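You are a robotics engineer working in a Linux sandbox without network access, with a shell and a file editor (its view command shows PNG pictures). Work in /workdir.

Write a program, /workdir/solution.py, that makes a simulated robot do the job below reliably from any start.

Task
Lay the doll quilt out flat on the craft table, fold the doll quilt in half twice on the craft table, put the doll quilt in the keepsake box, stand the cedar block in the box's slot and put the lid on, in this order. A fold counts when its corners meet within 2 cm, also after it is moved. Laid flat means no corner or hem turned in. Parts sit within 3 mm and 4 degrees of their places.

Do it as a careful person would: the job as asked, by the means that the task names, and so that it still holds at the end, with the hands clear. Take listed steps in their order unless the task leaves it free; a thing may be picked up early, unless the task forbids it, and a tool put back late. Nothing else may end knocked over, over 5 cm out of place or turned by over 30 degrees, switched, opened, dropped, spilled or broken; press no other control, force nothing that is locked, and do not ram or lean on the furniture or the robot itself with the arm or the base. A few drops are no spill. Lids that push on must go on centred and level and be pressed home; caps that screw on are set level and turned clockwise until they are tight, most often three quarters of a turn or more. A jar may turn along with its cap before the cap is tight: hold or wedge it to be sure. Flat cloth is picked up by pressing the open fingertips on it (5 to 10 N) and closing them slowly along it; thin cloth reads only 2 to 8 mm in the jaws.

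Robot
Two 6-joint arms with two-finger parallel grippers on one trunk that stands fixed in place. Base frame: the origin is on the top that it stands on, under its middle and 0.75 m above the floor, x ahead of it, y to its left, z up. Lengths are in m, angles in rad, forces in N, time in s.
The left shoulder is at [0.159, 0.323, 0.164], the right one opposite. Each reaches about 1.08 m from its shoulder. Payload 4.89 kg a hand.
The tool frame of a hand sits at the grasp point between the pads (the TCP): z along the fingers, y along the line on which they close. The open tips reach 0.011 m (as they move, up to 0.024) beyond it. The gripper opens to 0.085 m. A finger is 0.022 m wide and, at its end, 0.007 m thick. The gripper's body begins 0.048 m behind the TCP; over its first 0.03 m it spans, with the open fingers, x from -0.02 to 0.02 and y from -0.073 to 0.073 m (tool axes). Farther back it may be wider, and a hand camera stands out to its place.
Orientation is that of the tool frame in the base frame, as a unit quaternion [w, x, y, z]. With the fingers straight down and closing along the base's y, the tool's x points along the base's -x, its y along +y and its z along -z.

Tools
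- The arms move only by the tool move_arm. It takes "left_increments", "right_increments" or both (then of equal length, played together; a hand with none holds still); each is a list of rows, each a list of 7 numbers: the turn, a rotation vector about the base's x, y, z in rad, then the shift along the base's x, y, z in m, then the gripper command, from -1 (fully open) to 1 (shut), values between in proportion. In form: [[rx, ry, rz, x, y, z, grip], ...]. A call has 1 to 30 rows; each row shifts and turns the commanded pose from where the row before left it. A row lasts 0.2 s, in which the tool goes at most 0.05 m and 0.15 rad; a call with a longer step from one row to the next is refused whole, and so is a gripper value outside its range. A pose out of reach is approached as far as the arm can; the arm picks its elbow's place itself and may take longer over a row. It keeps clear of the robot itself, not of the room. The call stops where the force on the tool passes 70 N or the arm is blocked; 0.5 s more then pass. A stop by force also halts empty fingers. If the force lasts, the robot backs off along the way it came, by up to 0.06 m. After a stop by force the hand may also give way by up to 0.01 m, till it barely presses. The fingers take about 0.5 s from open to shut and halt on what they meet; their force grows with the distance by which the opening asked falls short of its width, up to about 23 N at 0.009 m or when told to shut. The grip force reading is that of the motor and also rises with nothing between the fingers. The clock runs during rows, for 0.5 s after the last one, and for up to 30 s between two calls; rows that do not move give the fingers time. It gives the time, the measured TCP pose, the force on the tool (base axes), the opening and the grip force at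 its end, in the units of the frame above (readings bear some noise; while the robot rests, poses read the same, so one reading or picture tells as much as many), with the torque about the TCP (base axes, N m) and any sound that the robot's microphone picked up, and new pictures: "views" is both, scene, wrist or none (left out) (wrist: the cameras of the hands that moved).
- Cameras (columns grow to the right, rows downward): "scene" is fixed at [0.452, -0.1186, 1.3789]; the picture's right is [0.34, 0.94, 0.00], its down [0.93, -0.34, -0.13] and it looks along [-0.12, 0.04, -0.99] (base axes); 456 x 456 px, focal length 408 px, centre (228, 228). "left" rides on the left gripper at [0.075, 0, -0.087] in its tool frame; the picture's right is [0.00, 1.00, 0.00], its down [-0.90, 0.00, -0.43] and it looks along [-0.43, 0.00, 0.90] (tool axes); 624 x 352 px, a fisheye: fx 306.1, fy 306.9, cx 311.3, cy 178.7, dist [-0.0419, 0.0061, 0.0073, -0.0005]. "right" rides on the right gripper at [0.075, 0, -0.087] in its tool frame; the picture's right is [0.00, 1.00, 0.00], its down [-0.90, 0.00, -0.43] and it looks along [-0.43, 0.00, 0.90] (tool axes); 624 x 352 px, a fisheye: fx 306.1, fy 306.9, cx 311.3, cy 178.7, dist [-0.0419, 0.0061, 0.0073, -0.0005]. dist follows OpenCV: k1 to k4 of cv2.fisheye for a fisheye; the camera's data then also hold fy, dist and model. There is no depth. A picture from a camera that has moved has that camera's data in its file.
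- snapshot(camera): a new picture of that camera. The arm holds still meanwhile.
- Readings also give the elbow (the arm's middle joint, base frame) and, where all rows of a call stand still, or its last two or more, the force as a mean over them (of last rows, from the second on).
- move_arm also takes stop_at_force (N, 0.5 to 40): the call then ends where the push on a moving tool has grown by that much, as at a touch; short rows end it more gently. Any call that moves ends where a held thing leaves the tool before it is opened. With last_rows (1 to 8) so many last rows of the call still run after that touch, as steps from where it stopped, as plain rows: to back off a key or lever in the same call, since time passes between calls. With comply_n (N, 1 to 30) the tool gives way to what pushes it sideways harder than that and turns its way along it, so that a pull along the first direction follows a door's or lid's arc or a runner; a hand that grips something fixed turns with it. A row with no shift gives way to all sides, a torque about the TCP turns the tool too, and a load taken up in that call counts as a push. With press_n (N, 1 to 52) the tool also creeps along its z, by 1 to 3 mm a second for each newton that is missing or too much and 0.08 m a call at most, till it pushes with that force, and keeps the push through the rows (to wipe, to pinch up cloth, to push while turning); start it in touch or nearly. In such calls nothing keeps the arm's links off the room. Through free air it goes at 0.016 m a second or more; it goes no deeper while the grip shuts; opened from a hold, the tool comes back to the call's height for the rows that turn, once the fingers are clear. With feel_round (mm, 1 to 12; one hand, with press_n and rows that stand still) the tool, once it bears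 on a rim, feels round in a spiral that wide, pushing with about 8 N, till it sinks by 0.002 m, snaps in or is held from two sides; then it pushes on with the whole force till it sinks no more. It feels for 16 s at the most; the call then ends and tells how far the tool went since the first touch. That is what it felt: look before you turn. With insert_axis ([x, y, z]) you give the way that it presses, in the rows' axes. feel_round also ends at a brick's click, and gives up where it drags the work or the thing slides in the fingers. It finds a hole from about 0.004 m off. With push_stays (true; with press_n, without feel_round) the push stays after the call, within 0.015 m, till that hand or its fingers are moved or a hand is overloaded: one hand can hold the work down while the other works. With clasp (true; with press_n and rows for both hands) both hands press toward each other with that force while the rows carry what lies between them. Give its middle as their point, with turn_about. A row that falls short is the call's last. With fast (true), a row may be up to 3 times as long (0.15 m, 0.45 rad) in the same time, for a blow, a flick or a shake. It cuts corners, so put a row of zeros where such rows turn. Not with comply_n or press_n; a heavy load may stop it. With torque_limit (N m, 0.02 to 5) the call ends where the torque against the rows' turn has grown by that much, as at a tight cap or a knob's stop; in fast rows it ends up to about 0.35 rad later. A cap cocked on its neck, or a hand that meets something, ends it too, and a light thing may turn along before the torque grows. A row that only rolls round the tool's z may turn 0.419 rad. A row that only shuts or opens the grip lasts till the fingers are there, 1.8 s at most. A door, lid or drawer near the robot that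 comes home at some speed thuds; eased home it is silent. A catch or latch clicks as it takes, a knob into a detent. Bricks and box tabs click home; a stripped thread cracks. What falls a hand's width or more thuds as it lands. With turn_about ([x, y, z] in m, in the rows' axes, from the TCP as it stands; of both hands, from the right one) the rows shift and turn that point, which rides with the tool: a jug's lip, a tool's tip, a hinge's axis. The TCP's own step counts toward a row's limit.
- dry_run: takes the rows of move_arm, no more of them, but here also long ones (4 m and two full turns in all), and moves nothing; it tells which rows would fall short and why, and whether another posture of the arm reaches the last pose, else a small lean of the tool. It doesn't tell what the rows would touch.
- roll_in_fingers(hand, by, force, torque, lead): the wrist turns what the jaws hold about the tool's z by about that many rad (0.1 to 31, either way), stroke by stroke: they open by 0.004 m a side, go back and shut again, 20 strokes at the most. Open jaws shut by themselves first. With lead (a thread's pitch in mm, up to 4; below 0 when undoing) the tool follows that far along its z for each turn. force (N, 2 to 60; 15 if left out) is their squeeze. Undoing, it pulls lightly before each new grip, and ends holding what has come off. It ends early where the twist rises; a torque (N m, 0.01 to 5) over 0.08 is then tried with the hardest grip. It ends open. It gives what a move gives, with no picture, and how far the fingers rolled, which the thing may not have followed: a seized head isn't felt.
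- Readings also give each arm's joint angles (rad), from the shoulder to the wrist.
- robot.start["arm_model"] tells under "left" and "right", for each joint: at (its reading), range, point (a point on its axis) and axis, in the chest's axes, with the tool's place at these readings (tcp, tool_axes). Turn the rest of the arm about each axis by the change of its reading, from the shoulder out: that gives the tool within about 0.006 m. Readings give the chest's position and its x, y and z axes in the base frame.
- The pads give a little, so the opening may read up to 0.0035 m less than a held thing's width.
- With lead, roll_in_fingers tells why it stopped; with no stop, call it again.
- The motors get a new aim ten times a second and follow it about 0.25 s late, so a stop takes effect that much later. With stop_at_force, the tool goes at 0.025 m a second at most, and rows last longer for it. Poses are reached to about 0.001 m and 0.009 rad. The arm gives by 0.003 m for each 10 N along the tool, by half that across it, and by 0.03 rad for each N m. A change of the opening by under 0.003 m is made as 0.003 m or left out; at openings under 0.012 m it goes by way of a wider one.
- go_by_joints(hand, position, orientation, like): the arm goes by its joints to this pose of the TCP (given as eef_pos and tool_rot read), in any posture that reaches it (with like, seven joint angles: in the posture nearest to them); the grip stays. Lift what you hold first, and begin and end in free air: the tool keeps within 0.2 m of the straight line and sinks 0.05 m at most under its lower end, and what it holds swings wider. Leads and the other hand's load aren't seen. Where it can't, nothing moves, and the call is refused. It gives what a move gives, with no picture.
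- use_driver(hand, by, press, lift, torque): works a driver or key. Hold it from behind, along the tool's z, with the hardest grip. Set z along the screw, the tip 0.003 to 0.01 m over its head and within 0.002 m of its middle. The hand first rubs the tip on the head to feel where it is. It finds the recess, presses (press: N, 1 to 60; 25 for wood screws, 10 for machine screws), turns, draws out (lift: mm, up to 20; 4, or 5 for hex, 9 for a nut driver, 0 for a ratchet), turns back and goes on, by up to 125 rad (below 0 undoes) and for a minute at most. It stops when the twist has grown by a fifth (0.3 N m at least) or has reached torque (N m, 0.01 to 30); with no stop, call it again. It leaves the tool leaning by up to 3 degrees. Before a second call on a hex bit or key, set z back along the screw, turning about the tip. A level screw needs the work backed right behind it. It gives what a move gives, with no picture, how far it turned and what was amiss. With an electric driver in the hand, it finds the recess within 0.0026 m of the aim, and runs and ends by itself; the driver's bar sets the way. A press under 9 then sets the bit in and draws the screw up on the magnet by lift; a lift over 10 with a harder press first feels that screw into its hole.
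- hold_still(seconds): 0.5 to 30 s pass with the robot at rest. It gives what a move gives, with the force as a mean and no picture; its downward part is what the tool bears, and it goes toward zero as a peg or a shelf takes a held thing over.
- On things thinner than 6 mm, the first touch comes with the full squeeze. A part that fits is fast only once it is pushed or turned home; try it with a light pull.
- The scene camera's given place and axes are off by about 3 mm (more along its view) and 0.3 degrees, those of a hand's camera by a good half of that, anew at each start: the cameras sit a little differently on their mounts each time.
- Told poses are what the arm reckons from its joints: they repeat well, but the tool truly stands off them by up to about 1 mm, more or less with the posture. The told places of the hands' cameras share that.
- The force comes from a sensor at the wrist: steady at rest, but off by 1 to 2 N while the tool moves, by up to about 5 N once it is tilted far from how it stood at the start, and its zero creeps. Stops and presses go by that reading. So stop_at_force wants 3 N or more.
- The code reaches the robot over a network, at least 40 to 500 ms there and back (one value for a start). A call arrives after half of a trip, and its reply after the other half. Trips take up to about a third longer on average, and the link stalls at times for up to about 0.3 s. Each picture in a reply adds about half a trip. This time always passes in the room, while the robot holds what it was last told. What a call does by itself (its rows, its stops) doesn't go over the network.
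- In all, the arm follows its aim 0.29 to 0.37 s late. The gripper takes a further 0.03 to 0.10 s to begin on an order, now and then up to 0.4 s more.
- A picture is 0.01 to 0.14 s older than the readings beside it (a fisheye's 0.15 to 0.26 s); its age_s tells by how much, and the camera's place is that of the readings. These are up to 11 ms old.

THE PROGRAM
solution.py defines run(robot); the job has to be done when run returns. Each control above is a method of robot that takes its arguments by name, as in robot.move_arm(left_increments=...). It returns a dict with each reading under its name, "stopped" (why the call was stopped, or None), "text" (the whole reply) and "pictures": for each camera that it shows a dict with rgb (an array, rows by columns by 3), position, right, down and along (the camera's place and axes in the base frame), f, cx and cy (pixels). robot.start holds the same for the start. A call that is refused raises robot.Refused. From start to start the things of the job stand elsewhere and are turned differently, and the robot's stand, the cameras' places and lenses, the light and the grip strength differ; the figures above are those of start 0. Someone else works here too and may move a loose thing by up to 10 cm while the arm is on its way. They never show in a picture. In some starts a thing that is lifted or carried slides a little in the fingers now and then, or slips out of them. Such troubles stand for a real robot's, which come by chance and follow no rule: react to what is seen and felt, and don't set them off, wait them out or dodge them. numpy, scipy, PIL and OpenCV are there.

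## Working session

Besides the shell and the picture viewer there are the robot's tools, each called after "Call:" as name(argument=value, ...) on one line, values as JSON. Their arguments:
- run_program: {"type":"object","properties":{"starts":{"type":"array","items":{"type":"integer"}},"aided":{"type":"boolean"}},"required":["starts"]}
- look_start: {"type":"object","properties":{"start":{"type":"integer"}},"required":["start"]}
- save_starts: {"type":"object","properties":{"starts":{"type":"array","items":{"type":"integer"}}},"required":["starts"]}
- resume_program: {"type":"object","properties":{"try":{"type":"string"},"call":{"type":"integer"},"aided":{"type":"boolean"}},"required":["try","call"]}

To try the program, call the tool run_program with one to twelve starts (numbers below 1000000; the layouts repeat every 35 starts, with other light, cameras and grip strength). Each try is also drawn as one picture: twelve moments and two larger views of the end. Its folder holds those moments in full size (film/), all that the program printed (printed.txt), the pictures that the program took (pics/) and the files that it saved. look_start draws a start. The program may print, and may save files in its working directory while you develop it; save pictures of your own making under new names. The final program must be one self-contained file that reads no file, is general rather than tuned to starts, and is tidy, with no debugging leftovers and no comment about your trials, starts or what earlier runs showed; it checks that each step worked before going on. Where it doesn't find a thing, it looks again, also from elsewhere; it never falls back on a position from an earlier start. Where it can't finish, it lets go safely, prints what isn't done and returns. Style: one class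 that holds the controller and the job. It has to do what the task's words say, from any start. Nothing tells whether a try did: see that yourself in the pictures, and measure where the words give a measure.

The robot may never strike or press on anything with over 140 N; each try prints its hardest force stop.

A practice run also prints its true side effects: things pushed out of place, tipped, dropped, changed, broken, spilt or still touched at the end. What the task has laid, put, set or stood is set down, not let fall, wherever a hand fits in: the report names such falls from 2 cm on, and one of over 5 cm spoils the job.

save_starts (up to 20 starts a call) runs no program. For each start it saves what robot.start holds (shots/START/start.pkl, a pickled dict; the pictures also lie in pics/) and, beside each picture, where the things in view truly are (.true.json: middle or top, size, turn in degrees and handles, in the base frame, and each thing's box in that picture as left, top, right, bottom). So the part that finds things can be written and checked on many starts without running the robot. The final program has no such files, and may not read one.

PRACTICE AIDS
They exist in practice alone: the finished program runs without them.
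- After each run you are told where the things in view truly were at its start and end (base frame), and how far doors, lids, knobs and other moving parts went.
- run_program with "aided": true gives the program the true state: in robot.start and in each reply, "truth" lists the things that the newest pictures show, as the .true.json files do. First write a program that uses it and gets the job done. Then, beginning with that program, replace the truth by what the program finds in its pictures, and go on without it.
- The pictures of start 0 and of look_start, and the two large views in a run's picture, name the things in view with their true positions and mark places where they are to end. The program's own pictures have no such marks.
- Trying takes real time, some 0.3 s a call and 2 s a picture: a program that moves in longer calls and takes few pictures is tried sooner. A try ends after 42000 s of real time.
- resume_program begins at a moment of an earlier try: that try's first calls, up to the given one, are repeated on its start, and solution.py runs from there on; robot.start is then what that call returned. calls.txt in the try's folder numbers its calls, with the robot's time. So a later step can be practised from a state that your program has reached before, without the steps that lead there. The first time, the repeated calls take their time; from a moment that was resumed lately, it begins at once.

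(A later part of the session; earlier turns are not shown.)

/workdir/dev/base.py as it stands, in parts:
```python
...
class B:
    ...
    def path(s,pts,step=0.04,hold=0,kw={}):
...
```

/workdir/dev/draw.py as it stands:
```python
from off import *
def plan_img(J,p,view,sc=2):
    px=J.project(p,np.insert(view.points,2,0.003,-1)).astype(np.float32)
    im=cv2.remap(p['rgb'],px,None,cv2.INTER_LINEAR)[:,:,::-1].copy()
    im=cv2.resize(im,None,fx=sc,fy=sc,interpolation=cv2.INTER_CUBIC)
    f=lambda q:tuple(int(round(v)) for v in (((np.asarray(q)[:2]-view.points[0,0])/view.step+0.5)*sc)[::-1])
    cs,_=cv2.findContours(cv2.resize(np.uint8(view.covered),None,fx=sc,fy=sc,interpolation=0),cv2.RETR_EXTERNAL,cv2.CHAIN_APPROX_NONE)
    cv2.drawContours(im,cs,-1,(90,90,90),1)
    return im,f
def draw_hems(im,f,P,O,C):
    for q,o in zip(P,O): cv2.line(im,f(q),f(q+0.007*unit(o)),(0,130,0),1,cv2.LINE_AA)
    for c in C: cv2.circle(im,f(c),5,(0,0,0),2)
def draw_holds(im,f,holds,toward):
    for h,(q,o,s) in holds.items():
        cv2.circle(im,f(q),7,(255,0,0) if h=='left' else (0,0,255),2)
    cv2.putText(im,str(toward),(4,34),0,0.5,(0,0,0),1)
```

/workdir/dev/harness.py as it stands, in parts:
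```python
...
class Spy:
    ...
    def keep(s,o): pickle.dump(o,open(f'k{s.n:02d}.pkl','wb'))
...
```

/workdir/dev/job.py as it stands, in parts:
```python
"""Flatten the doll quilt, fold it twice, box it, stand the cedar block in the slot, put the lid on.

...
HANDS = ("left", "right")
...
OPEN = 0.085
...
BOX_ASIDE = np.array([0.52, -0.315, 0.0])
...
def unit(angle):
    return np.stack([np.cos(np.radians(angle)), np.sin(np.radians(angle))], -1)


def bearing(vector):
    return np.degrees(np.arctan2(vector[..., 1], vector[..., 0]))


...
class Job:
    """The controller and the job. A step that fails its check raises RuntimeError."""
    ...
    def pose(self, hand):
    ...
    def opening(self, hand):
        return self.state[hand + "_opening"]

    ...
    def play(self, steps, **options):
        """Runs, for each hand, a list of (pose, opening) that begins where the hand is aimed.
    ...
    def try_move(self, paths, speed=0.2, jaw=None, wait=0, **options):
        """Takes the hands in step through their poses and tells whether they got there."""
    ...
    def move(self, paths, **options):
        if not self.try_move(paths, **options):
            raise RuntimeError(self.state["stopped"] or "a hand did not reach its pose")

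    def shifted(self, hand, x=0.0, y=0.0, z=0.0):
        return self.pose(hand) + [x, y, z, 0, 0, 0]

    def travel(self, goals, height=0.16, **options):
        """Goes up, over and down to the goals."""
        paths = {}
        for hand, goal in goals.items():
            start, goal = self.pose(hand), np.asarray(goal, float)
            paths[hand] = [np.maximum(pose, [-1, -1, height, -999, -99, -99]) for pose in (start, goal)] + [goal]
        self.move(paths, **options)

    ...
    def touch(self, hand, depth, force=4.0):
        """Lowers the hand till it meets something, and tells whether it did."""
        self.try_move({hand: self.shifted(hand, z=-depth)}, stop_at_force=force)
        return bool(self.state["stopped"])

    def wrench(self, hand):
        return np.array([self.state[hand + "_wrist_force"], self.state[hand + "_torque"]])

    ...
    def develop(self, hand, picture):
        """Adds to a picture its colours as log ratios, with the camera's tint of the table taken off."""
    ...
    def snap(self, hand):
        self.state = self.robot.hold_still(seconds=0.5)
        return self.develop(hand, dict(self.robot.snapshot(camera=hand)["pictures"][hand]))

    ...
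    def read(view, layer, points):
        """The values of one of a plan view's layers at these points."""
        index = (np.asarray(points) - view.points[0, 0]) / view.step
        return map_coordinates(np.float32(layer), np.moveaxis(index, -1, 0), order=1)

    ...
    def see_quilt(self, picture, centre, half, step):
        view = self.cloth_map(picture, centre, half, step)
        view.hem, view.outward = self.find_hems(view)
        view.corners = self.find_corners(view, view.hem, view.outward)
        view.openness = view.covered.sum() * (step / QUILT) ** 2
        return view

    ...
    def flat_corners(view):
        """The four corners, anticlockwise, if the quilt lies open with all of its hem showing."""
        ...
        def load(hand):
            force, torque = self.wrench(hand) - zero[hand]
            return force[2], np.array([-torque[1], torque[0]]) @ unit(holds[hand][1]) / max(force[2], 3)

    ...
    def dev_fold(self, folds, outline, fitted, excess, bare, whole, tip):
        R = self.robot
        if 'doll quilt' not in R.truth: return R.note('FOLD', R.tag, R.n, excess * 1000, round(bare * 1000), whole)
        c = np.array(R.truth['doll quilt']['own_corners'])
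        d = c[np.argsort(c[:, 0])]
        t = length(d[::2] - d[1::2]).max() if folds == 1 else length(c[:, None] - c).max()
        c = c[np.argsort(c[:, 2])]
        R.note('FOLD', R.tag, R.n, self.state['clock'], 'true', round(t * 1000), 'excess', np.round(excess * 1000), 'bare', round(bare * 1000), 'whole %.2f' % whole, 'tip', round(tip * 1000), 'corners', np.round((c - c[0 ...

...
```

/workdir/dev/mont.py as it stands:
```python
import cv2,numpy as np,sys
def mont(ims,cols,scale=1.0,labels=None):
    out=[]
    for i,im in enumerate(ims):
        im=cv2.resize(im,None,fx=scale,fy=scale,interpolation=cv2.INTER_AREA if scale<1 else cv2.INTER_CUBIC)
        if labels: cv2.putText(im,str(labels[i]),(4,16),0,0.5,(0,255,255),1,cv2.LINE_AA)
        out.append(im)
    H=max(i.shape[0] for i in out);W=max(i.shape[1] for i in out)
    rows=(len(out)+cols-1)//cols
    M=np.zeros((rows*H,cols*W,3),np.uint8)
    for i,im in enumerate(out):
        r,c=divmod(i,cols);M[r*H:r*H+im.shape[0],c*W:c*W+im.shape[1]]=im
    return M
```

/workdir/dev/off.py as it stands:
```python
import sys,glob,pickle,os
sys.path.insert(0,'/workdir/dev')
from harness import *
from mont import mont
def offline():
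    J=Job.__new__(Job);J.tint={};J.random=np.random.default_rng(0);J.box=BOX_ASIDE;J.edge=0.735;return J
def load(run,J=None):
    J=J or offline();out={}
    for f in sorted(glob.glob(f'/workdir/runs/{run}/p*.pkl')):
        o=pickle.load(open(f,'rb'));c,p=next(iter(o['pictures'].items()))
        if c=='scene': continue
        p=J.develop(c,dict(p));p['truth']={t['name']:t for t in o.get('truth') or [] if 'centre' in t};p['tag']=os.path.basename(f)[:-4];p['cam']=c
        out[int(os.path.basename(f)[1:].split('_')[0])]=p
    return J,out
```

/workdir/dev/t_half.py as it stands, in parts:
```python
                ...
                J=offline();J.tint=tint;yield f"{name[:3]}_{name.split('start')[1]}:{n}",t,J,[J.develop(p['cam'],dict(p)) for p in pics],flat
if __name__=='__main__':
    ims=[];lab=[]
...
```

```bash
cd /workdir && grep -A12 'FOLD quarter 50' runs/099_start62/log.txt | cut -c1-260; grep -A12 'FOLD quarter 27' runs/099_start95/log.txt | cut -c1-260; grep -h 'stopped' runs/099_*/log.txt | cut -c1-150; python dev/multi.py 4 0.6 099_62:53-60 099_95:30-37 2>&1 | tail -1; cat dev/multi.py
```

```text
FOLD quarter 50 851.8 true 19 excess [0. 5.] bare 9 whole 0.87 tip 14 corners [[0, 0, 1], [3, 2, 3], [9, 5, 17], [5, 2, 17]]
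  dragged {'left': array([-1.3,  0. ,  4.2]), 'right': array([-3.3, -1.8,  6.6])}
    dragged 51 tips [665, 94, 54] [666, -46, 51] w 0.0 0.0 f [ 1.2 -0.5  0.6] [-0.7 -1.8  0.1] corners [537, 115, 18] [541, 118, 17] [532, 114, 1] [534, 115, 3]
    up 52 tips [658, 95, 35] [658, -46, 35] w 0.0853 0.0853 f [0.7 1.4 0.6] [ 0.  -0.6 -0.3] corners [537, 115, 17] [541, 118, 17] [531, 114, 1] [534, 115, 3]
    shut 54 tips [690, 95, 8] [690, -45, 8] w 0.0119 0.0043 f [-1.2  1.2  2. ] [-0.6 -0.2  0.7] corners [539, 115, 17] [550, 122, 13] [533, 113, 1] [536, 115, 3]
    hang 55 tips [541, 95, 259] [540, -45, 259] w 0.0116 0.0041 f [0.4 0.  1. ] [-0.5 -1.8  0. ] corners [550, 20, 42] [541, 108, 124] [537, 103, 106] [566, 20, 49]
    before 56 tips [351, -219, 259] [349, -357, 259] w 0.0116 0.0041 f [ 0.6 -0.6  1.1] [-0.5 -1.3  0. ] corners [409, -296, 58] [355, -209, 125] [355, -209, 106] [409, -299, 59]
    down 58 tips [578, -222, 23] [576, -363, 23] w 0.0116 0.0043 f [0.4 0.1 1.6] [-1.4 -1.9  1. ] corners [397, -305, 53] [443, -203, 7] [432, -208, 7] [397, -315, 42]
    off 60 tips [608, -222, 141] [606, -363, 141] w 0.0287 0.0304 f [ 0.4 -0.4  1.1] [-0.7 -2.   0.2] corners [397, -309, 51] [443, -206, 7] [432, -211, 7] [397, -317, 40]
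FOLD boxed 62 916.5 true 125 excess [-31. 101.] bare 17 whole 0.00 tip 28 corners [[0, 0, 7], [-11, -5, 7], [-46, -111, 40], [-46, -103, 51]]
FAILED 62 916.5 the quilt's corners do not meet
  top pinched {'right': 0.002}
  spread 0.12
FOLD quarter 27 361.2 true 12 excess [0. 5.] bare 12 whole 0.93 tip 12 corners [[0, 0, 1], [4, 5, 2], [6, 0, 4], [10, 5, 6]]
  dragged {'left': array([-1.9, -0.7,  4.1]), 'right': array([-0.8,  0. ,  4.3])}
    dragged 28 tips [715, 94, 53] [716, -44, 51] w 0.0 0.0 f [-0.5 -0.3 -0.4] [ 0.7  0.4 -0.2] corners [587, 114, 4] [586, 119, 2] [582, 114, 1] [592, 119, 6]
    up 29 tips [707, 95, 35] [707, -45, 35] w 0.0848 0.0852 f [ 2.5 -2.2  3.2] [-4.   0.1  0.6] corners [587, 114, 4] [585, 119, 2] [581, 114, 1] [592, 119, 6]
    shut 31 tips [740, 94, 8] [739, -45, 8] w 0.0136 0.0121 f [ 2.5 -1.7  4.2] [-4.4  0.2  0.8] corners [588, 113, 4] [586, 117, 2] [582, 112, 1] [593, 117, 6]
    hang 32 tips [590, 95, 259] [591, -45, 259] w 0.0128 0.0104 f [-0.4 -0.1 -0.1] [ 0.4  0.1 -0.6] corners [591, -15, 38] [599, -4, 40] [584, 105, 106] [584, 107, 118]
    before 33 tips [351, -259, 259] [349, -399, 259] w 0.0128 0.0104 f [-0.8 -0.1 -0.1] [0.5 1.2 0.5] corners [406, -367, 51] [407, -352, 50] [349, -250, 106] [349, -247, 118]
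    down 35 tips [579, -263, 24] [576, -403, 25] w 0.0124 0.0104 f [-0.5  0.   0.1] [0.2 0.9 1. ] corners [395, -371, 53] [395, -362, 42] [440, -239, 7] [443, -241, 9]
    off 37 tips [609, -263, 141] [605, -403, 142] w 0.0296 0.0304 f [-0.5 -0.2 -0.2] [ 0.8  0.2 -0.5] corners [396, -371, 53] [395, -362, 42] [440, -239, 7] [442, -242, 9]
FOLD boxed 39 430.8 true 147 excess [-26. 102.] bare 10 whole 0.00 tip 27 corners [[0, 0, 7], [2, -3, 9], [-45, -123, 42], [-44, -132, 53]]
FAILED 39 430.8 the quilt's corners do not meet
  top pinched {'right': 0.002}
  spread 0.12
   stopped 16 close stopped in row 2 (right hand): the held thing left the tool; the commanded pose is now the measured one
   stopped 12 close stopped in row 3 (left hand): the force on the tool passed its limit at 81 N (the readings are from after the stop); the
   stopped 74 half stopped in row 3 (right hand): the held thing left the tool; the commanded pose is now the measured one
   stopped 12 close stopped in row 8 (right hand): the held thing left the tool; the commanded pose is now the measured one
   stopped 61 block stopped in row 2 (right hand): it sank and bears again, or is held from two sides; the commanded pose is now the measure
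   stopped 72 lid stopped in row 5 (left hand): the held thing left the tool; the commanded pose is now the measured one
FAILED 72 860.0 stopped in row 5 (left hand): the held thing left the tool; the commanded pose is now the measured one
   stopped 95 close stopped in row 6 (left hand): the force on the tool passed its limit at 70 N (the readings are from after the stop); the
   stopped 149 close stopped in row 8 (left hand): the held thing left the tool; the commanded pose is now the measured one
   stopped 247 close stopped in row 8 (right hand): the held thing left the tool; the commanded pose is now the measured one
   stopped 280 close stopped in row 30 (left hand): the held thing left the tool; the commanded pose is now the measured one
   stopped 293 close stopped in row 6 (left hand): the force on the tool passed its limit at 70 N (the readings are from after the stop); the
   stopped 299 close stopped in row 7 (left hand): the force on the tool passed its limit at 71 N (the readings are from after the stop); the
   stopped 400 close stopped in row 8 (left hand): the force on the tool passed its limit at 73 N (the readings are from after the stop); the
   stopped 427 close stopped in row 2 (left hand): the force on the tool passed its limit at 100 N (the readings are from after the stop); th
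   stopped 442 close stopped in row 28 (left hand): the held thing left the tool; the commanded pose is now the measured one
   stopped 468 close stopped in row 8 (right hand): the force on the tool passed its limit at 75 N (the readings are from after the stop); th
   stopped 16 close stopped in row 8 (right hand): the held thing left the tool; the commanded pose is now the measured one
   stopped 264 close stopped in row 3 (left hand): the force on the tool passed its limit at 91 N (the readings are from after the stop); the
   stopped 33 close stopped in row 8 (left hand): the held thing left the tool; the commanded pose is now the measured one
   stopped 74 survey stopped in row 2 (left hand): the force on the tool passed its limit at 81 N (the readings are from after the stop); the
   stopped 86 survey stopped in row 2 (left hand): the force on the tool passed its limit at 77 N (the readings are from after the stop); the
   stopped 152 close stopped in row 3 (right hand): the held thing left the tool; the commanded pose is now the measured one
ValueError: invalid literal for int() with base 10: '53-60'
import sys,glob,pickle,os
sys.path.insert(0,'/workdir/dev')
from mont import *
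# multi.py cols scale RUN:ids ...
ims=[];lab=[]
for a in sys.argv[3:]:
    run,ids=a.split(':');d='/workdir/runs/'+run.replace('_','_start')
    fs={int(os.path.basename(f)[1:].split('_')[0]):f for f in glob.glob(d+'/p*.pkl')}
    for n in ids.split(','):
        o=pickle.load(open(fs[int(n)],'rb'));c,p=next(iter(o['pictures'].items()))
        ims.append(p['rgb'][:,:,::-1].copy());lab.append(run+' '+os.path.basename(fs[int(n)])[:-4]+' '+c[0])
cv2.imwrite('/workdir/viz/a.png',mont(ims,int(sys.argv[1]),float(sys.argv[2]),lab))
```

```bash
cd /workdir && grep -h -A4 '^    dragged' runs/09[289]_*/log.txt | grep -E '^    (shut|hang)' | awk '{printf "%s %s %s  ", $1,$11,$12; if($1=="hang") print $0}' | sed -E 's/hang [0-9]+ tips.*corners//' | cut -c1-150 | awk '{print $2,$3,$5,$6,$9,$12,$15,$18}' | tr -d ']' | paste - - - ; python dev/multi.py 3 0.8 099_62:51,52,53,54,55,60 099_95:29,30,32
```

```text
0.0071 0.0064 0.006 0.006 112 107 104 117	0.0057 0.0045 0.0039 0.0045 119 123 108 109	0.0066 0.0043 0.0059 0.0043 115 105 107 110
0.007 0.0043 0.0062 0.0043 120 108 112 113	0.0068 0.0052 0.0056 0.0048 111 124 123 112	0.0062 0.0043 0.0051 0.0039 118 113 114 105
0.0059 0.0045 0.0056 0.0045 107 106 117 101	0.0064 0.004 0.0052 0.004 121 113 109 110	0.0064 0.0045 0.0058 0.0045 116 108 103 105
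0.0073 0.0104 0.0059 0.0059 111 109 112 119	0.0068 0.0049 0.0059 0.0049 103 104 115 106	0.0065 0.0053 0.0056 0.0053 111 104 100 108
0.0065 0.0048 0.0043 0.0048 108 114 118 122	0.0059 0.0081 0.0053 0.0037 116 130 123 108	0.0065 0.0049 0.0056 0.0043 107 107 124 106
0.0065 0.0047 0.0059 0.0043 120 102 103 106	0.0057 0.006 0.0048 0.0039 113 125 115 113	0.0069 0.0123 0.0051 0.0084 105 116 113 112
0.0072 0.0053 0.0065 0.0053 117 107 106 110	0.012 0.0096 0.0065 0.0089 100 118 124 108	0.0061 0.0056 0.0056 0.0051 109 108 101 103
0.0128 0.0144 0.0072 0.0141 111 122 113 109	0.0124 0.0056 0.0048 0.0053 105 113 115 123	0.0119 0.0043 0.0116 0.0041 42 124 106 49
0.0125 0.0052 0.0119 0.0049 44 126 105 48	0.0061 0.0047 0.0055 0.0047 116 105 103 106	0.006 0.0041 0.0056 0.0041 105 107 119 106
0.0064 0.0041 0.0052 0.0041 112 112 124 116	0.0064 0.0041 0.006 0.0036 110 106 122 108	0.0075 0.0052 0.0067 0.0049 115 107 105 109
0.0067 0.0056 0.0056 0.0051 119 111 108 109	0.0135 0.0092 0.0132 0.0043 48 114 118 53	0.0065 0.0065 0.0057 0.0057 119 114 107 105
0.0136 0.0121 0.0128 0.0104 38 40 106 118	0.0056 0.0121 0.0044 0.0104 111 112 126 109	
```

View /workdir/viz/a.png

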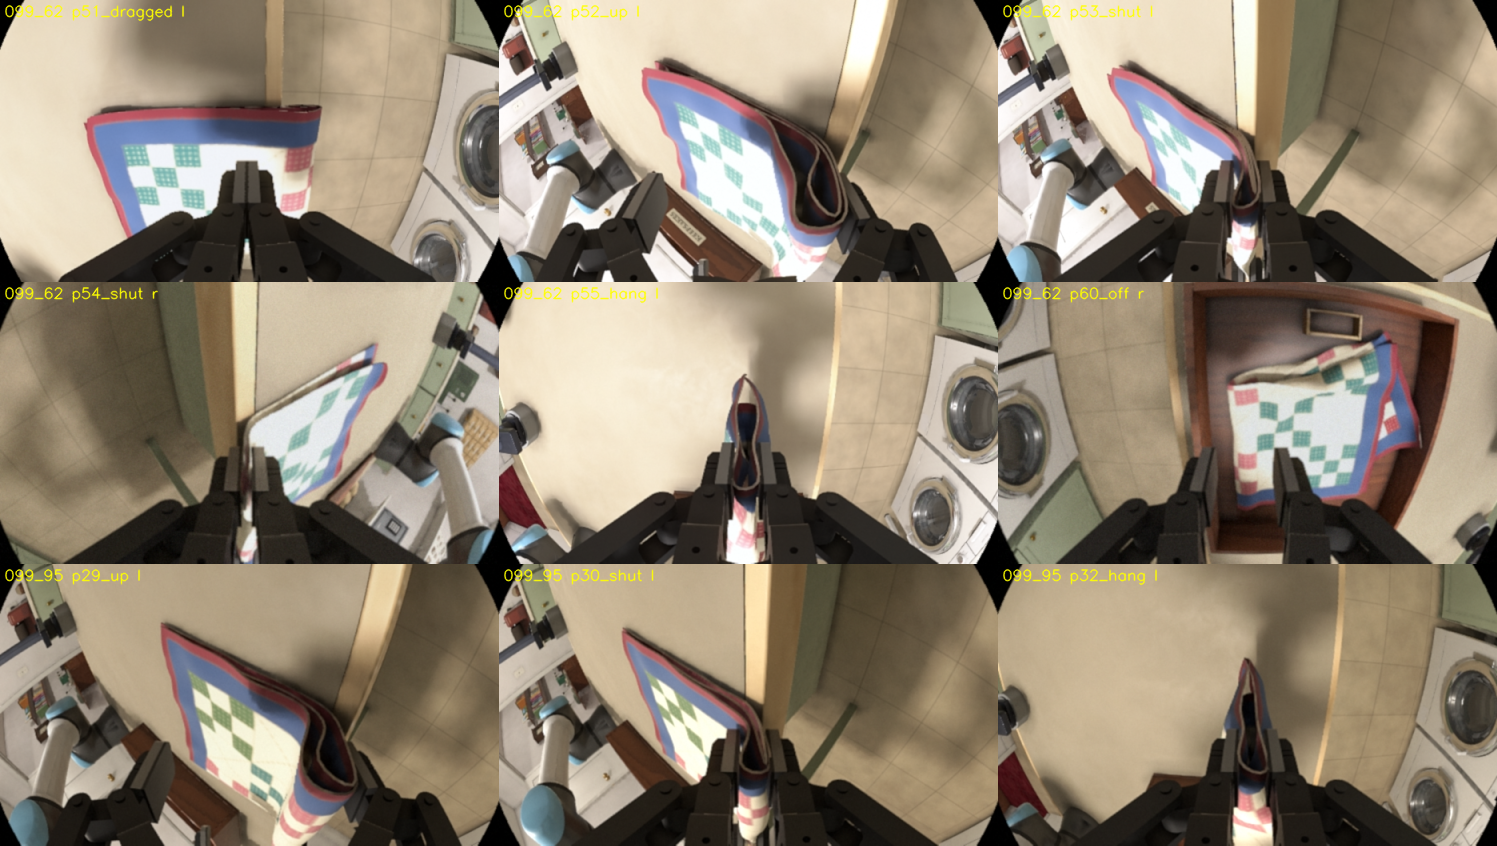

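```bash
cd /workdir && cat > dev/seq.py <<'E'
import sys;sys.path.insert(0,'/workdir/dev')
from draw import *
# seq.py cols scale RUN_start:lo-hi ... : surveys on which holds were chosen
def some(run,keep):
    d='/workdir/runs/'+run.replace('_','_start');J=offline();out={}
    fs=sorted((int(os.path.basename(f)[1:].split('_')[0]),f) for f in glob.glob(d+'/p*.pkl'))
    for n,f in fs:
        if n>8 and not keep(n,f): continue
        o=pickle.load(open(f,'rb'));c,p=next(iter(o['pictures'].items()))
        p=J.develop(c,dict(p));p['truth']={t['name']:t for t in o.get('truth') or [] if 'centre' in t};p['tag']=os.path.basename(f)[:-4];p['cam']=c
        if keep(n,f): out[n]=p
    return J,out,d
if __name__=='__main__':
    ims=[];lab=[]
    for a in sys.argv[3:]:
        run,r=a.split(':');lo,hi=map(int,r.split('-'));d='/workdir/runs/'+run.replace('_','_start')
        J,P,d=some(run,lambda n,f:lo<=n<=hi and 'survey' in f and (os.environ.get('ALL') or os.path.exists(f'{d}/k{n:02d}.pkl')))
        for n,p in P.items():
            v=J.see_quilt(p,WORK,(0.26,0.25),0.002);im,f=plan_img(J,p,v,float(sys.argv[2]));draw_hems(im,f,v.hem,v.outward,v.corners)
            if os.path.exists(f'{d}/k{n:02d}.pkl'): draw_holds(im,f,*pickle.load(open(f'{d}/k{n:02d}.pkl','rb')))
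            q=p['truth'].get('doll quilt')
            if q:
                for i,c in enumerate(q['own_corners']): cv2.drawMarker(im,f(c),(255,0,255),cv2.MARKER_CROSS,8);cv2.putText(im,f"{i}:{c[2]*1000:.0f}",f(np.array(c[:2])*0.72+0.28*np.array(q['centre'][:2])-[0,0.02]),0,0.35,(0,0,0))
            ims.append(im);lab.append(f"{run[4:]}:{n} {q and q['lies_open']} {'FLAT' if J.flat_corners(v) is not None else ''}")
    cv2.imwrite('/workdir/viz/a.png',mont(ims,int(sys.argv[1]),1,lab))
E
python dev/seq.py 8 0.85 099_95:40-140
```

```text
(no output)
```

View /workdir/viz/a.png

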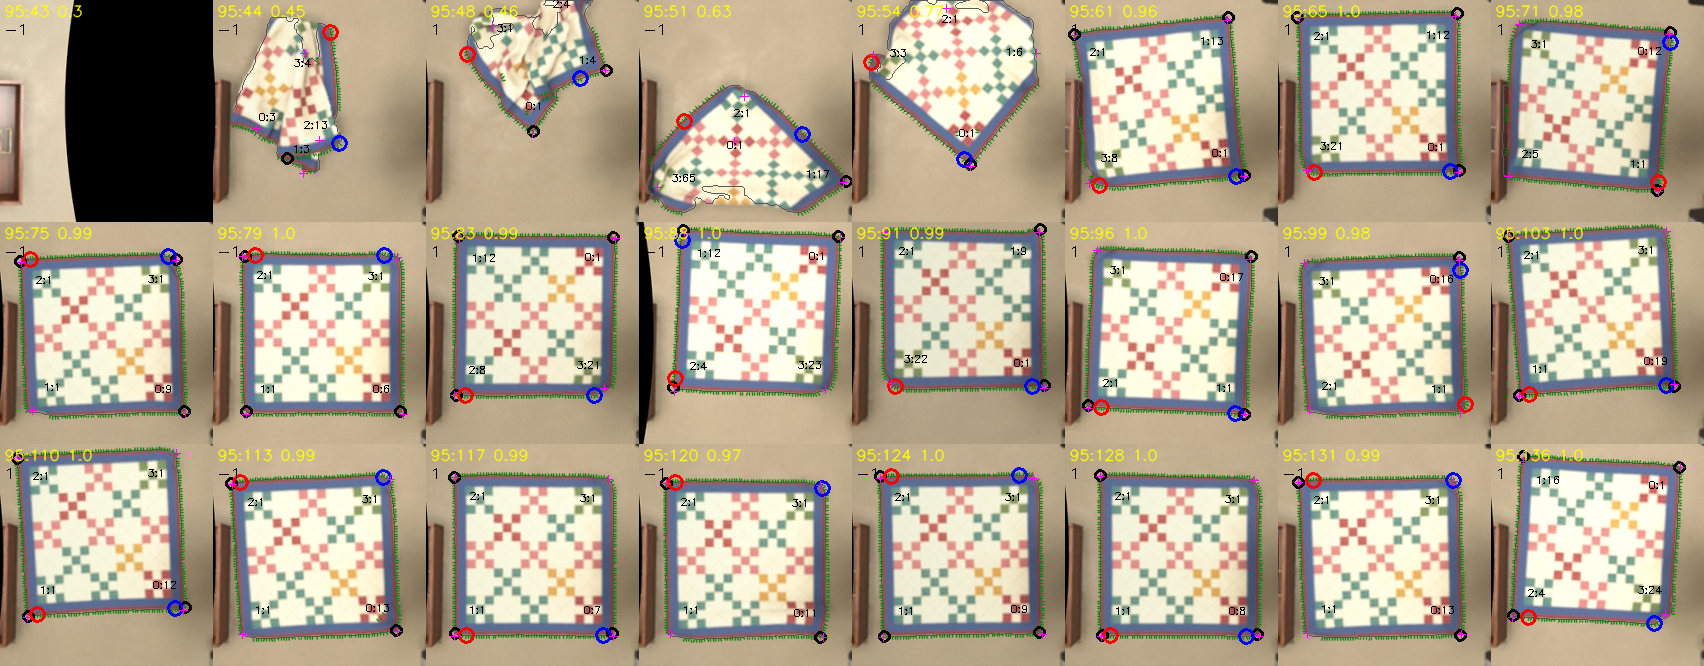

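```bash
cd /workdir && cat > dev/t_bias.py <<'E'
import sys,glob,pickle,os,re
import numpy as np
def q(d,n):
    o=pickle.load(open(glob.glob(f'{d}/p{n:02d}_*.pkl')[0],'rb'))
    return next((np.array(t['own_corners'])*1000 for t in o.get('truth') or [] if t['name']=='doll quilt' and 'own_corners' in t),None)
A={'half':[],'quarter':[],'boxed':[]}
fmt=lambda a:' '.join(','.join(str(int(round(x))) for x in r) for r in a)
for d in sorted(glob.glob(f'/workdir/runs/{sys.argv[1]}_start*')):
    line=''
    for tag,n,t in re.findall(r'^FOLD (\w+) (\d+) .*true (\d+)',open(d+'/log.txt').read(),re.M):
        n=int(n)
        if tag=='half':
            if line: print(line)
            c=q(d,n-2);m=c[:,:2]-c[:,:2].mean(0);order=[(m@w).argmax() for w in((-1,1),(1,1),(1,-1),(-1,-1))]
            line=f"{d.split('start')[1]}:{n} id{''.join(map(str,order))} z {fmt([c[order,2]])}"
        c=q(d,n)[order];r=np.array([c[1]-c[0],c[2]-c[3]]) if tag=='half' else c[1:]-c[0]
        line+=f" | {tag[0]}{t}: {fmt(r)}"
        if int(t)<24: A[tag].append(r)
    if line: print(line)
for tag,L in A.items():
    if L: print(tag,len(L),'mean',fmt(np.mean(L,0)),'sd',fmt(np.std(L,0)))
E
python dev/t_bias.py 099
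```

```text
57:23 id2301 z 1,10,1,1 | h10: 5,3,8 -3,6,0 | q14: 3,4,10 2,-3,11 8,4,11 | b12: -8,-1,3 -11,0,5 -5,-1,6
57:65 id2301 z 8,22,1,1 | h26: 10,-2,24 -3,5,1 | q17: 1,3,13 -7,-11,9 1,-4,11 | b20: -6,-4,8 -12,-14,7 -9,-12,8
58:18 id3210 z 4,1,1,1 | h10: -6,8,2 -8,2,2 | q14: -6,8,2 -1,3,3 3,13,3 | b9: -6,5,2 -6,0,3 -2,8,4
58:74 id3012 z 3,5,10,1 | h11: -4,6,4 -5,5,8
58:102 id1230 z 15,1,1,5 | h40: -5,40,0 -1,38,0 | q41: -16,35,0 -14,36,3 -7,34,21
58:133 id3012 z 1,3,18,1 | h18: -5,3,1 -14,-1,12 | q22: -5,1,2 12,-7,3 8,4,19 | b25: -11,-3,0 4,-19,3 4,6,4
59:21 id0321 z 1,22,1,1 | h19: 7,-1,18 -1,7,1 | q20: 4,-1,19 -2,-14,14 3,-6,18 | b19: -12,-6,4 -13,-13,5 -11,-12,6
59:93 id2301 z 2,1,6,12 | h11: -3,-3,1 -8,4,7 | q19: -6,3,2 5,-7,4 6,-1,16 | b21: -6,-3,1 -4,-15,3 1,-15,15
61:22 id2103 z 1,1,1,1 | h9: 8,3,0 -1,2,1 | q21: 5,3,1 -10,2,4 4,16,10 | b19: -6,-4,1 -19,-3,3 -3,5,8
62:37 id2301 z 1,1,6,1 | h10: 9,3,1 -3,4,1 | q19: 3,2,2 5,2,16 9,5,16 | b125: -35,-106,33 -35,-98,44 11,5,0
62:113 id2301 z 1,1,3,1 | h10: 10,2,1 2,5,3 | q14: 7,3,1 1,-5,10 12,1,8 | b128: -35,-110,34 -30,-108,46 12,4,0
64:20 id3210 z 16,1,2,1 | h8: -6,5,1 -5,5,1 | q9: -7,5,2 -6,-4,3 0,3,3 | b11: -7,2,1 -10,-4,2 -6,-1,3
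65:22 id1032 z 2,1,13,1 | h19: -5,7,0 -14,1,13 | q19: -5,6,1 1,11,1 6,14,11 | b17: -6,4,1 -6,6,3 2,14,9
65:86 id3012 z 1,1,1,1 | h8: -5,1,2 -7,4,0 | q11: -5,0,3 -4,1,9 2,6,9 | b16: -6,1,2 -9,6,5 -11,10,7
65:134 id3012 z 1,1,6,9 | h5: 2,2,0 -4,2,2 | q13: 3,-1,2 -3,-2,3 3,3,12 | b16: 2,-2,2 -7,1,4 0,8,14
67:21 id3210 z 13,1,1,1 | h10: -7,7,0 -3,1,2 | q10: -8,6,1 -6,3,3 1,10,3 | b9: -8,3,1 -9,0,3 -4,5,3
68:37 id0123 z 1,18,25,1 | h20: 9,8,16 6,2,3 | q20: 6,8,12 2,-5,4 19,3,7
68:73 id2103 z 1,1,1,1 | h16: 13,9,-4 7,8,0 | q25: 9,13,-1 3,5,4 20,14,7
68:165 id2103 z 1,1,1,13 | h43: 30,10,-3 34,26,0
68:178 id0321 z 1,13,1,1 | h20: 14,-4,14 6,-3,-1 | q19: 8,1,6 3,7,9 17,5,7
69:17 id3210 z 1,1,2,1 | h5: -2,2,2 -5,2,1
69:52 id1230 z 1,1,21,1 | h25: -1,1,2 -14,-5,20 | q18: -1,1,2 0,-9,3 4,5,14 | b13: -4,0,2 -7,-2,2 1,6,8
91:18 id2103 z 1,5,1,1 | h5: 2,1,5 -1,4,2 | q33: 5,2,2 -6,-25,3 16,-1,4
91:45 id0321 z 1,1,1,5 | h8: 3,7,0 5,5,1 | q18: 2,4,0 -1,-6,13 14,4,10
91:77 id1032 z 15,1,1,1 | h29: -18,23,0 -11,1,1 | q30: -20,21,0 -12,20,11 -10,27,10 | b128: -39,-88,44 30,-111,5 5,14,0
91:130 id1230 z 1,4,1,7 | h38: -5,38,0 -6,38,0 | q39: -18,34,2 -20,28,3 -15,31,15 | b16: -7,2,3 -12,-5,3 -3,-1,15
95:14 id2103 z 1,1,1,4 | h9: 5,7,2 -2,4,2 | q12: 4,5,1 6,0,3 10,5,5 | b147: -45,-123,35 -44,-132,46 2,-3,2
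95:282 id1032 z 9,7,15,2 | h19: -4,2,11 -12,2,14 | q12: -5,3,1 1,-7,3 2,0,6 | b14: -3,3,1 -11,-6,2 -1,1,8
half 22 mean 2,4,4 -3,3,3 sd 7,3,6 6,2,4
quarter 20 mean 0,3,4 0,-3,6 7,4,10 sd 5,3,5 5,6,4 5,5,5
boxed 14 mean -6,0,2 -10,-4,4 -4,1,8 sd 3,3,2 4,6,1 4,8,4
```

```bash
cd /workdir && grep -n -A12 'def resume' dev/pinch.py; cat dev/tintrun; grep snapshot runs/099_start59/calls.txt | sed -n 19p; grep snapshot runs/099_start95/calls.txt | sed -n 28,29p;  grep snapshot runs/099_start62/calls.txt | sed -n 51,52p
cat > dev/res.py <<'E'
from harness import *
import os,glob,re
def resume(robot,run):
    R=Spy(robot);J=Job(R);n=re.search(r'start(\d+)',os.getcwd()).group(1);d=f'/workdir/runs/{run}_start{n}'
    for f in sorted(glob.glob(d+'/p0*.pkl')):
        c,p=next(iter(pickle.load(open(f,'rb'))['pictures'].items()));J.develop(c,dict(p))
    J.edge=float(re.search(r'table edge ([\d.]+)',open(d+'/log.txt').read()).group(1));J.box=BOX_ASIDE.copy()
    for h in HANDS: J.jaw[h]=0 if J.opening(h)<0.016 else min(J.opening(h),OPEN)
    return R,J
def corners(R): return np.array(R.truth['doll quilt']['own_corners'])
E
cat > solution.py <<'E'
import sys;sys.path.insert(0,'/workdir/dev')
from res import *
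@guarded
def run(robot):
    R,J=resume(robot,'099');J.snap('left');c=corners(R);k=c[:,2].argmax();mid=c.mean(0)[:2];out=unit(bearing(c[k,:2]-mid));p=c[k,:2]
    def see(tag):
        R.tag=tag;J.travel({'left':[*(p-0.0*out),0.09,bearing(out)+90,0,0]},height=0.09,jaw=OPEN);J.snap('left');print(tag,np.round((corners(R)[k]-[*p,0])*1000))
    see('before')
    for force in (5,15,35):
        J.travel({'left':[*(p-0.045*out),0.04,bearing(out)+90,0,0]},height=0.07,jaw=0);J.touch('left',0.03)
        J.play({'left':[(J.pose('left'),0)]*3},press_n=3)
        J.try_move({'left':J.shifted('left',*0.035*out)},speed=0.03,press_n=3)
        J.play({'left':[(J.pose('left'),0)]*12},press_n=force);print(J.wrench('left')[0],J.pose('left')[2])
        J.move({'left':J.shifted('left',z=0.05)});see(f'f{force}');p=corners(R)[k,:2]
E
```

```text
2:def resume(robot):
3-    R=Spy(robot);J=Job(R);J.box=BOX_ASIDE;J.lid=np.array([*LID_ASIDE,0])
4-    for h in HANDS: J.jaw[h]=0 if J.opening(h)<0.012 else J.opening(h)
5-    run=open('/workdir/dev/tintrun').read().strip()
6-    import off
7-    J.tint=off.load(run)[0].tint
8-    return R,J
9-def watch(J,hands):
10-    play=J.play
11-    def p(steps,**k):
12-        r=play(steps,**k)
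13-        J.robot.note('    ',*[f"{h[0]} z{J.pose(h)[2]*1000-J.overhang(J.opening(h))*1000:.1f} lean{np.round(J.pose(h)[4:],1)} f{J.state[h+'_wrist_force']} t{J.state[h+'_torque']} w{J.opening(h)}" for h in hands])
14-        for h in hands: J.robot.snapshot(camera=h)
092_start4
148 360.1 s snapshot
160 380.9 s snapshot
163 387.0 s snapshot
369 869.3 s snapshot
372 875.1 s snapshot
```

Call:
resume_program(try="runs/099_start59", call=148, aided=true)

```text
start 59: the program ran to its end; ended at 409 s after 31 calls; force stops 0; side effects: none; picture: runs/100_start59/film.png
truly, at the start (base frame, m): doll quilt middle [0.47, 0.09, 0.022], its own corners [[0.489, 0.061, 0.001], [0.554, 0.187, 0.012], [0.491, 0.204, 0.001], [0.387, 0.016, 0.003]], 25% lying open; craft table top [0.34, 0.05, 0.0], turned 90.0 degrees; keepsake box top [0.551, -0.253, 0.006], turned -12.0 degrees; keepsake box middle [0.555, -0.234, 0.032], turned -12.0 degrees; cedar block middle [0.686, 0.368, 0.03], turned 96.0 degrees; keepsake box lid middle [0.401, 0.431, 0.022], turned -117.0 degrees; cedar block board middle [0.654, 0.357, 0.004], turned 76.0 degrees
truly, at the end (base frame, m): doll quilt middle [0.53, 0.112, 0.001], its own corners [[0.346, 0.303, 0.001], [0.341, -0.066, 0.001], [0.712, -0.081, 0.001], [0.712, 0.286, 0.024]], 100% lying open; craft table top [0.34, 0.05, 0.0], turned 90.0 degrees; keepsake box top [0.52, -0.331, 0.006], turned -1.0 degrees; keepsake box middle [0.52, -0.312, 0.032], turned -1.0 degrees; cedar block middle [0.686, 0.368, 0.03], turned 96.0 degrees; keepsake box lid middle [0.33, 0.55, 0.022], turned -89.0 degrees; cedar block board middle [0.654, 0.357, 0.004], turned 76.0 degrees
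before [ 0.  0. 22.]
[-0.9  0.2  6.1] 0.0255
f5 [22. 21. 24.]
[-3.5 -0.3 14.8] 0.0253
f15 [26. 24. 23.]
[-8.  -1.5 34. ] 0.0252
EXC RuntimeError('a hand did not reach its pose') ['run:34', 'run:14', 'move:169']
```

```bash
cd /workdir; python dev/multi.py 2 1 100_59:2,3,4,5
```

```text
Traceback (most recent call last):
  File "/workdir/dev/multi.py", line 10, in <module>
    o=pickle.load(open(fs[int(n)],'rb'));c,p=next(iter(o['pictures'].items()))
                       ~~^^^^^^^^
KeyError: 5
```

View /workdir/viz/a.png

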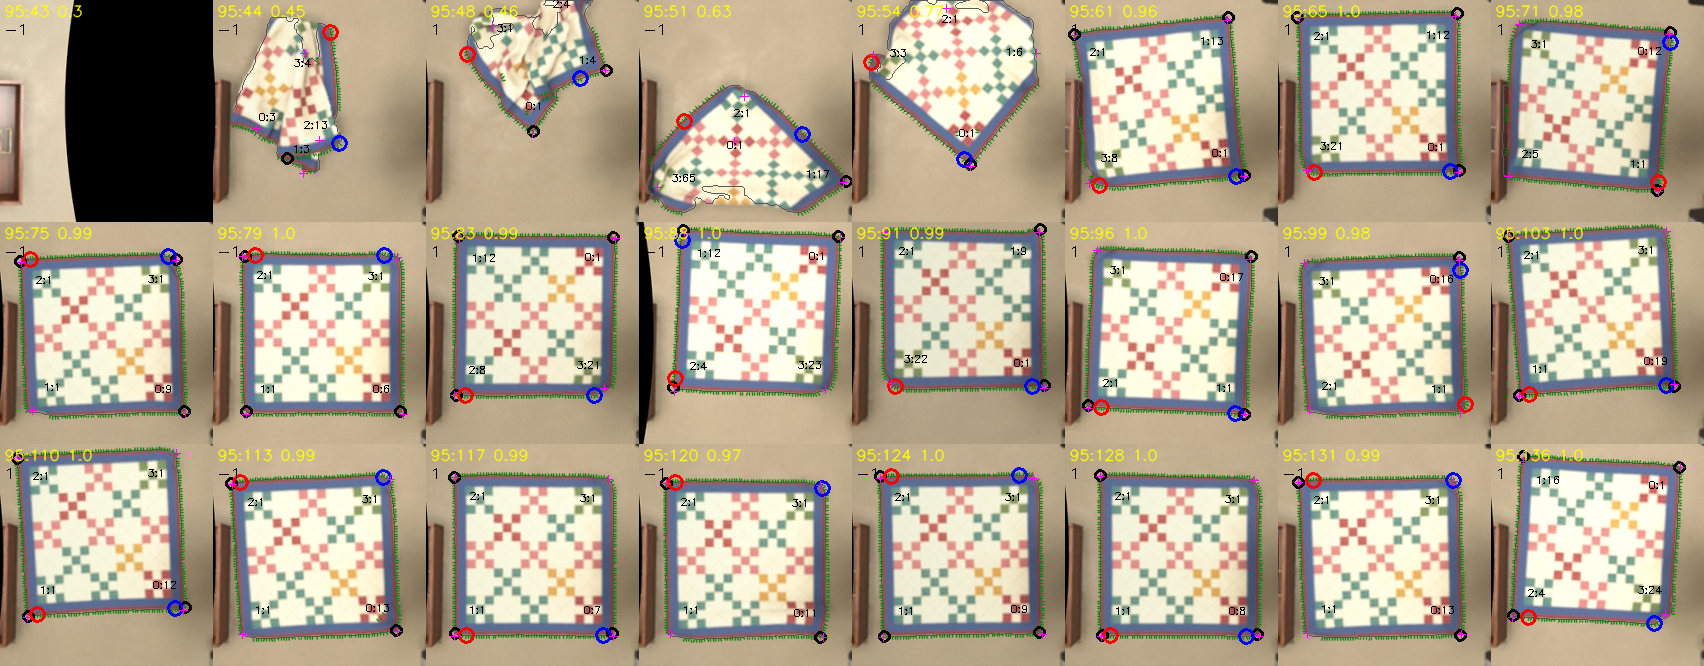

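```bash
cd /workdir && cat > solution.py <<'E'
import sys;sys.path.insert(0,'/workdir/dev')
from res import *
@guarded
def run(robot):
    R,J=resume(robot,'099');J.snap('left');c=corners(R);k=c[:,2].argmax();mid=c.mean(0)[:2];out=unit(bearing(c[k,:2]-mid));p=c[k,:2]
    def see(tag):
        R.tag=tag;s=bearing(out)+90;J.travel({'left':[*(p+0.04*unit(s)),0.06,s,*(-35*unit(s))]},height=0.07,jaw=OPEN);J.snap('left');print(tag,np.round((corners(R)[k]-[*p,0])*1000))
    see('before')
    for force,d in ((5,0.006),(20,0.012),(40,0.018)):
        J.travel({'left':[*(p-0.06*out),0.029,bearing(out)+90,0,0]},height=0.07,jaw=0)
        J.try_move({'left':J.shifted('left',*(0.06-d)*out)},speed=0.03);J.snap('left');print(' on',np.round((corners(R)[k]-[*p,0])*1000))
        J.touch('left',0.01)
        J.play({'left':[(J.pose('left'),0)]*15},press_n=force);print(J.wrench('left')[0],J.pose('left')[2])
        J.move({'left':J.shifted('left',z=0.05)});see(f'f{force}');p=corners(R)[k,:2]
E
```

```text
(no output)
```

Call:
resume_program(try="runs/099_start59", call=148, aided=true)

```text
start 59: the program ran to its end; ended at 416 s after 34 calls; force stops 0; side effects: none; picture: runs/101_start59/film.png
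truly, at the start (base frame, m): doll quilt middle [0.47, 0.09, 0.022], its own corners [[0.489, 0.061, 0.001], [0.554, 0.187, 0.012], [0.491, 0.204, 0.001], [0.387, 0.016, 0.003]], 25% lying open; craft table top [0.34, 0.05, 0.0], turned 90.0 degrees; keepsake box top [0.551, -0.253, 0.006], turned -12.0 degrees; keepsake box middle [0.555, -0.234, 0.032], turned -12.0 degrees; cedar block middle [0.686, 0.368, 0.03], turned 96.0 degrees; keepsake box lid middle [0.401, 0.431, 0.022], turned -117.0 degrees; cedar block board middle [0.654, 0.357, 0.004], turned 76.0 degrees
truly, at the end (base frame, m): doll quilt middle [0.459, 0.045, 0.001], its own corners [[0.273, 0.235, 0.001], [0.27, -0.134, 0.001], [0.643, -0.145, 0.001], [0.645, 0.229, 0.014]], 100% lying open; craft table top [0.34, 0.05, 0.0], turned 90.0 degrees; keepsake box top [0.52, -0.331, 0.006], turned -1.0 degrees; keepsake box middle [0.52, -0.312, 0.032], turned -1.0 degrees; cedar block middle [0.686, 0.368, 0.03], turned 96.0 degrees; keepsake box lid middle [0.33, 0.55, 0.022], turned -89.0 degrees; cedar block board middle [0.654, 0.357, 0.004], turned 76.0 degrees
before [ 0.  0. 22.]
 on [ 5.  9. 11.]
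[-0.4 -0.1  4.6] 0.0258
f5 [ 4.  6. 16.]
 on [ 2.  4. 10.]
[-3.7  1.8 20.6] 0.0255
f20 [ 0.  1. 16.]
 on [ 2.  2. 12.]
[-9.4  2.7 40.1] 0.0255
EXC RuntimeError('a hand did not reach its pose') ['run:34', 'run:14', 'move:169']
```

```bash
cd /workdir; python dev/multi.py 2 1 101_59:2,4,6,8
```

```text
Traceback (most recent call last):
  File "/workdir/dev/multi.py", line 10, in <module>
    o=pickle.load(open(fs[int(n)],'rb'));c,p=next(iter(o['pictures'].items()))
                       ~~^^^^^^^^
KeyError: 8
```

View /workdir/viz/a.png

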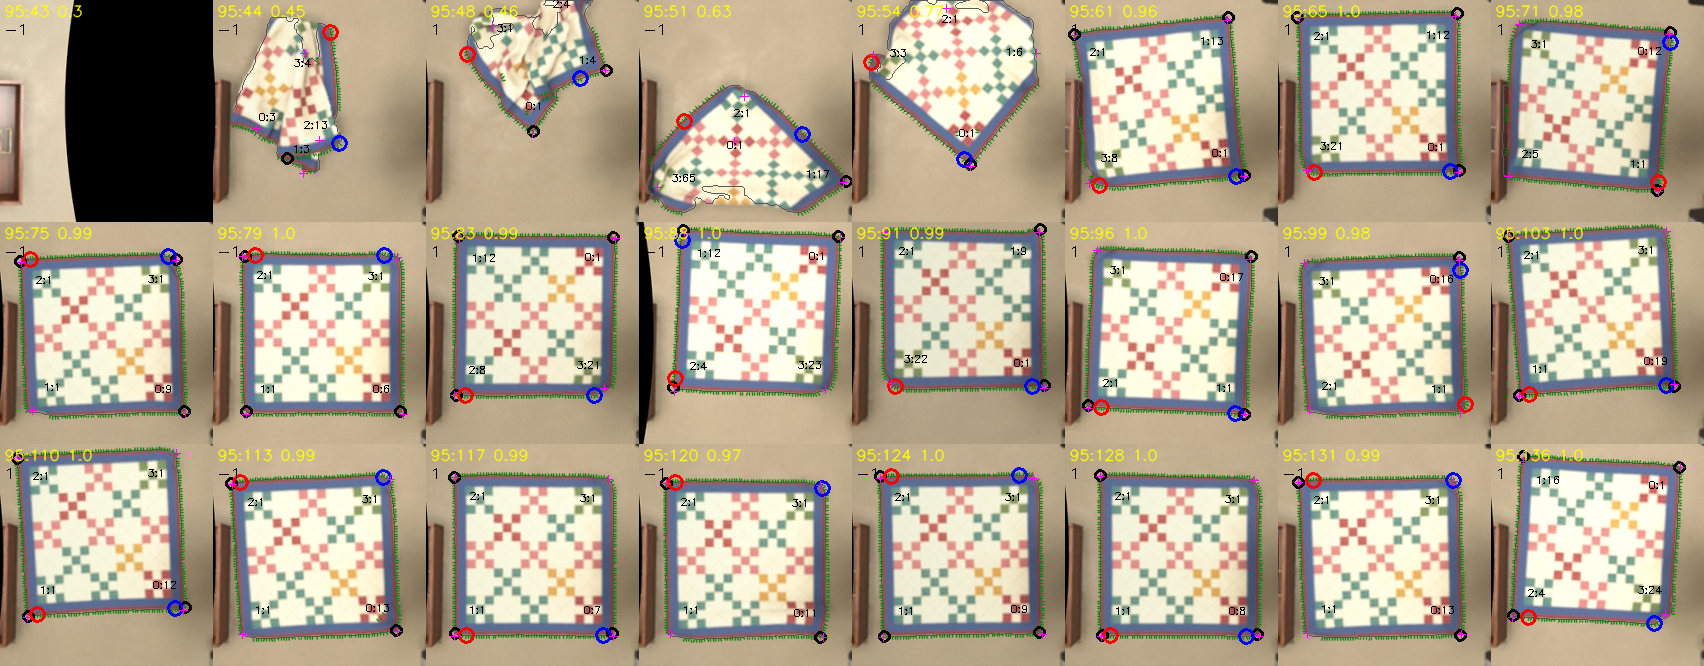

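```bash
cd /workdir && rm viz/a.png; python dev/multi.py 2 1 101_59:2,4 && sed -i 's/for force,d in .*/for force,d,hold in ((5,-0.008,0.5),(5,0.002,0.5),(5,0.004,25),(20,0.004,0.5)):/; s/;print(J.wrench/;R.hold_still(seconds=hold);print(J.wrench/' solution.py
```

```text
(no output)
```

View /workdir/viz/a.png

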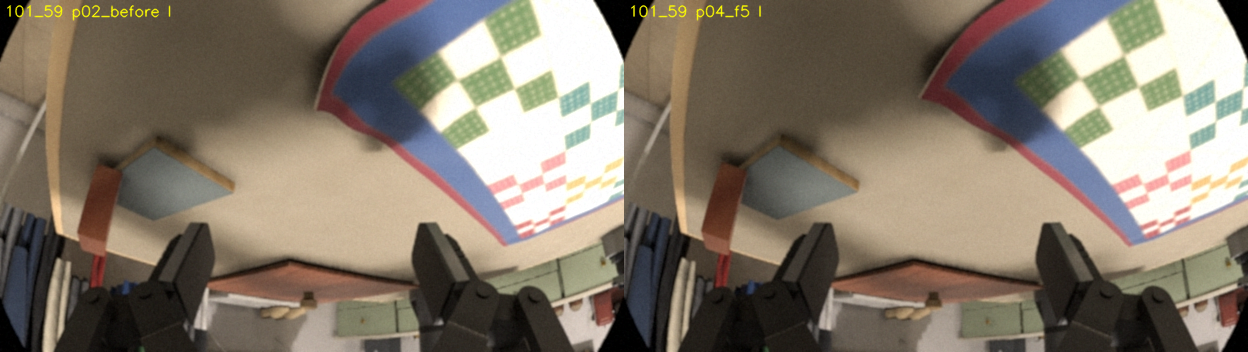

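Call:
resume_program(try="runs/099_start59", call=148, aided=true)

```text
start 59: the program ran to its end; ended at 467 s after 51 calls; force stops 0; side effects: none; picture: runs/102_start59/film.png
truly, at the start (base frame, m): doll quilt middle [0.47, 0.09, 0.022], its own corners [[0.489, 0.061, 0.001], [0.554, 0.187, 0.012], [0.491, 0.204, 0.001], [0.387, 0.016, 0.003]], 25% lying open; craft table top [0.34, 0.05, 0.0], turned 90.0 degrees; keepsake box top [0.551, -0.253, 0.006], turned -12.0 degrees; keepsake box middle [0.555, -0.234, 0.032], turned -12.0 degrees; cedar block middle [0.686, 0.368, 0.03], turned 96.0 degrees; keepsake box lid middle [0.401, 0.431, 0.022], turned -117.0 degrees; cedar block board middle [0.654, 0.357, 0.004], turned 76.0 degrees
truly, at the end (base frame, m): doll quilt middle [0.462, 0.048, 0.001], its own corners [[0.277, 0.239, 0.001], [0.273, -0.13, 0.001], [0.644, -0.144, 0.001], [0.649, 0.23, 0.015]], 100% lying open; craft table top [0.34, 0.05, 0.0], turned 90.0 degrees; keepsake box top [0.52, -0.331, 0.006], turned -1.0 degrees; keepsake box middle [0.52, -0.312, 0.032], turned -1.0 degrees; cedar block middle [0.686, 0.368, 0.03], turned 96.0 degrees; keepsake box lid middle [0.33, 0.55, 0.022], turned -89.0 degrees; cedar block board middle [0.654, 0.357, 0.004], turned 76.0 degrees
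before [ 0.  0. 22.]
 on [11. 14.  3.]
[-1.1  0.4  4.8] 0.0256
f5 [ 9. 10. 15.]
 on [2. 4. 3.]
[-1.   0.   4.8] 0.0256
f5 [ 0.  0. 15.]
 on [2. 4. 4.]
[-0.9  0.4  5.2] 0.0255
f5 [ 0.  0. 16.]
 on [3. 3. 3.]
[-3.8  1.4 21.7] 0.0252
f20 [ 0.  0. 15.]
```

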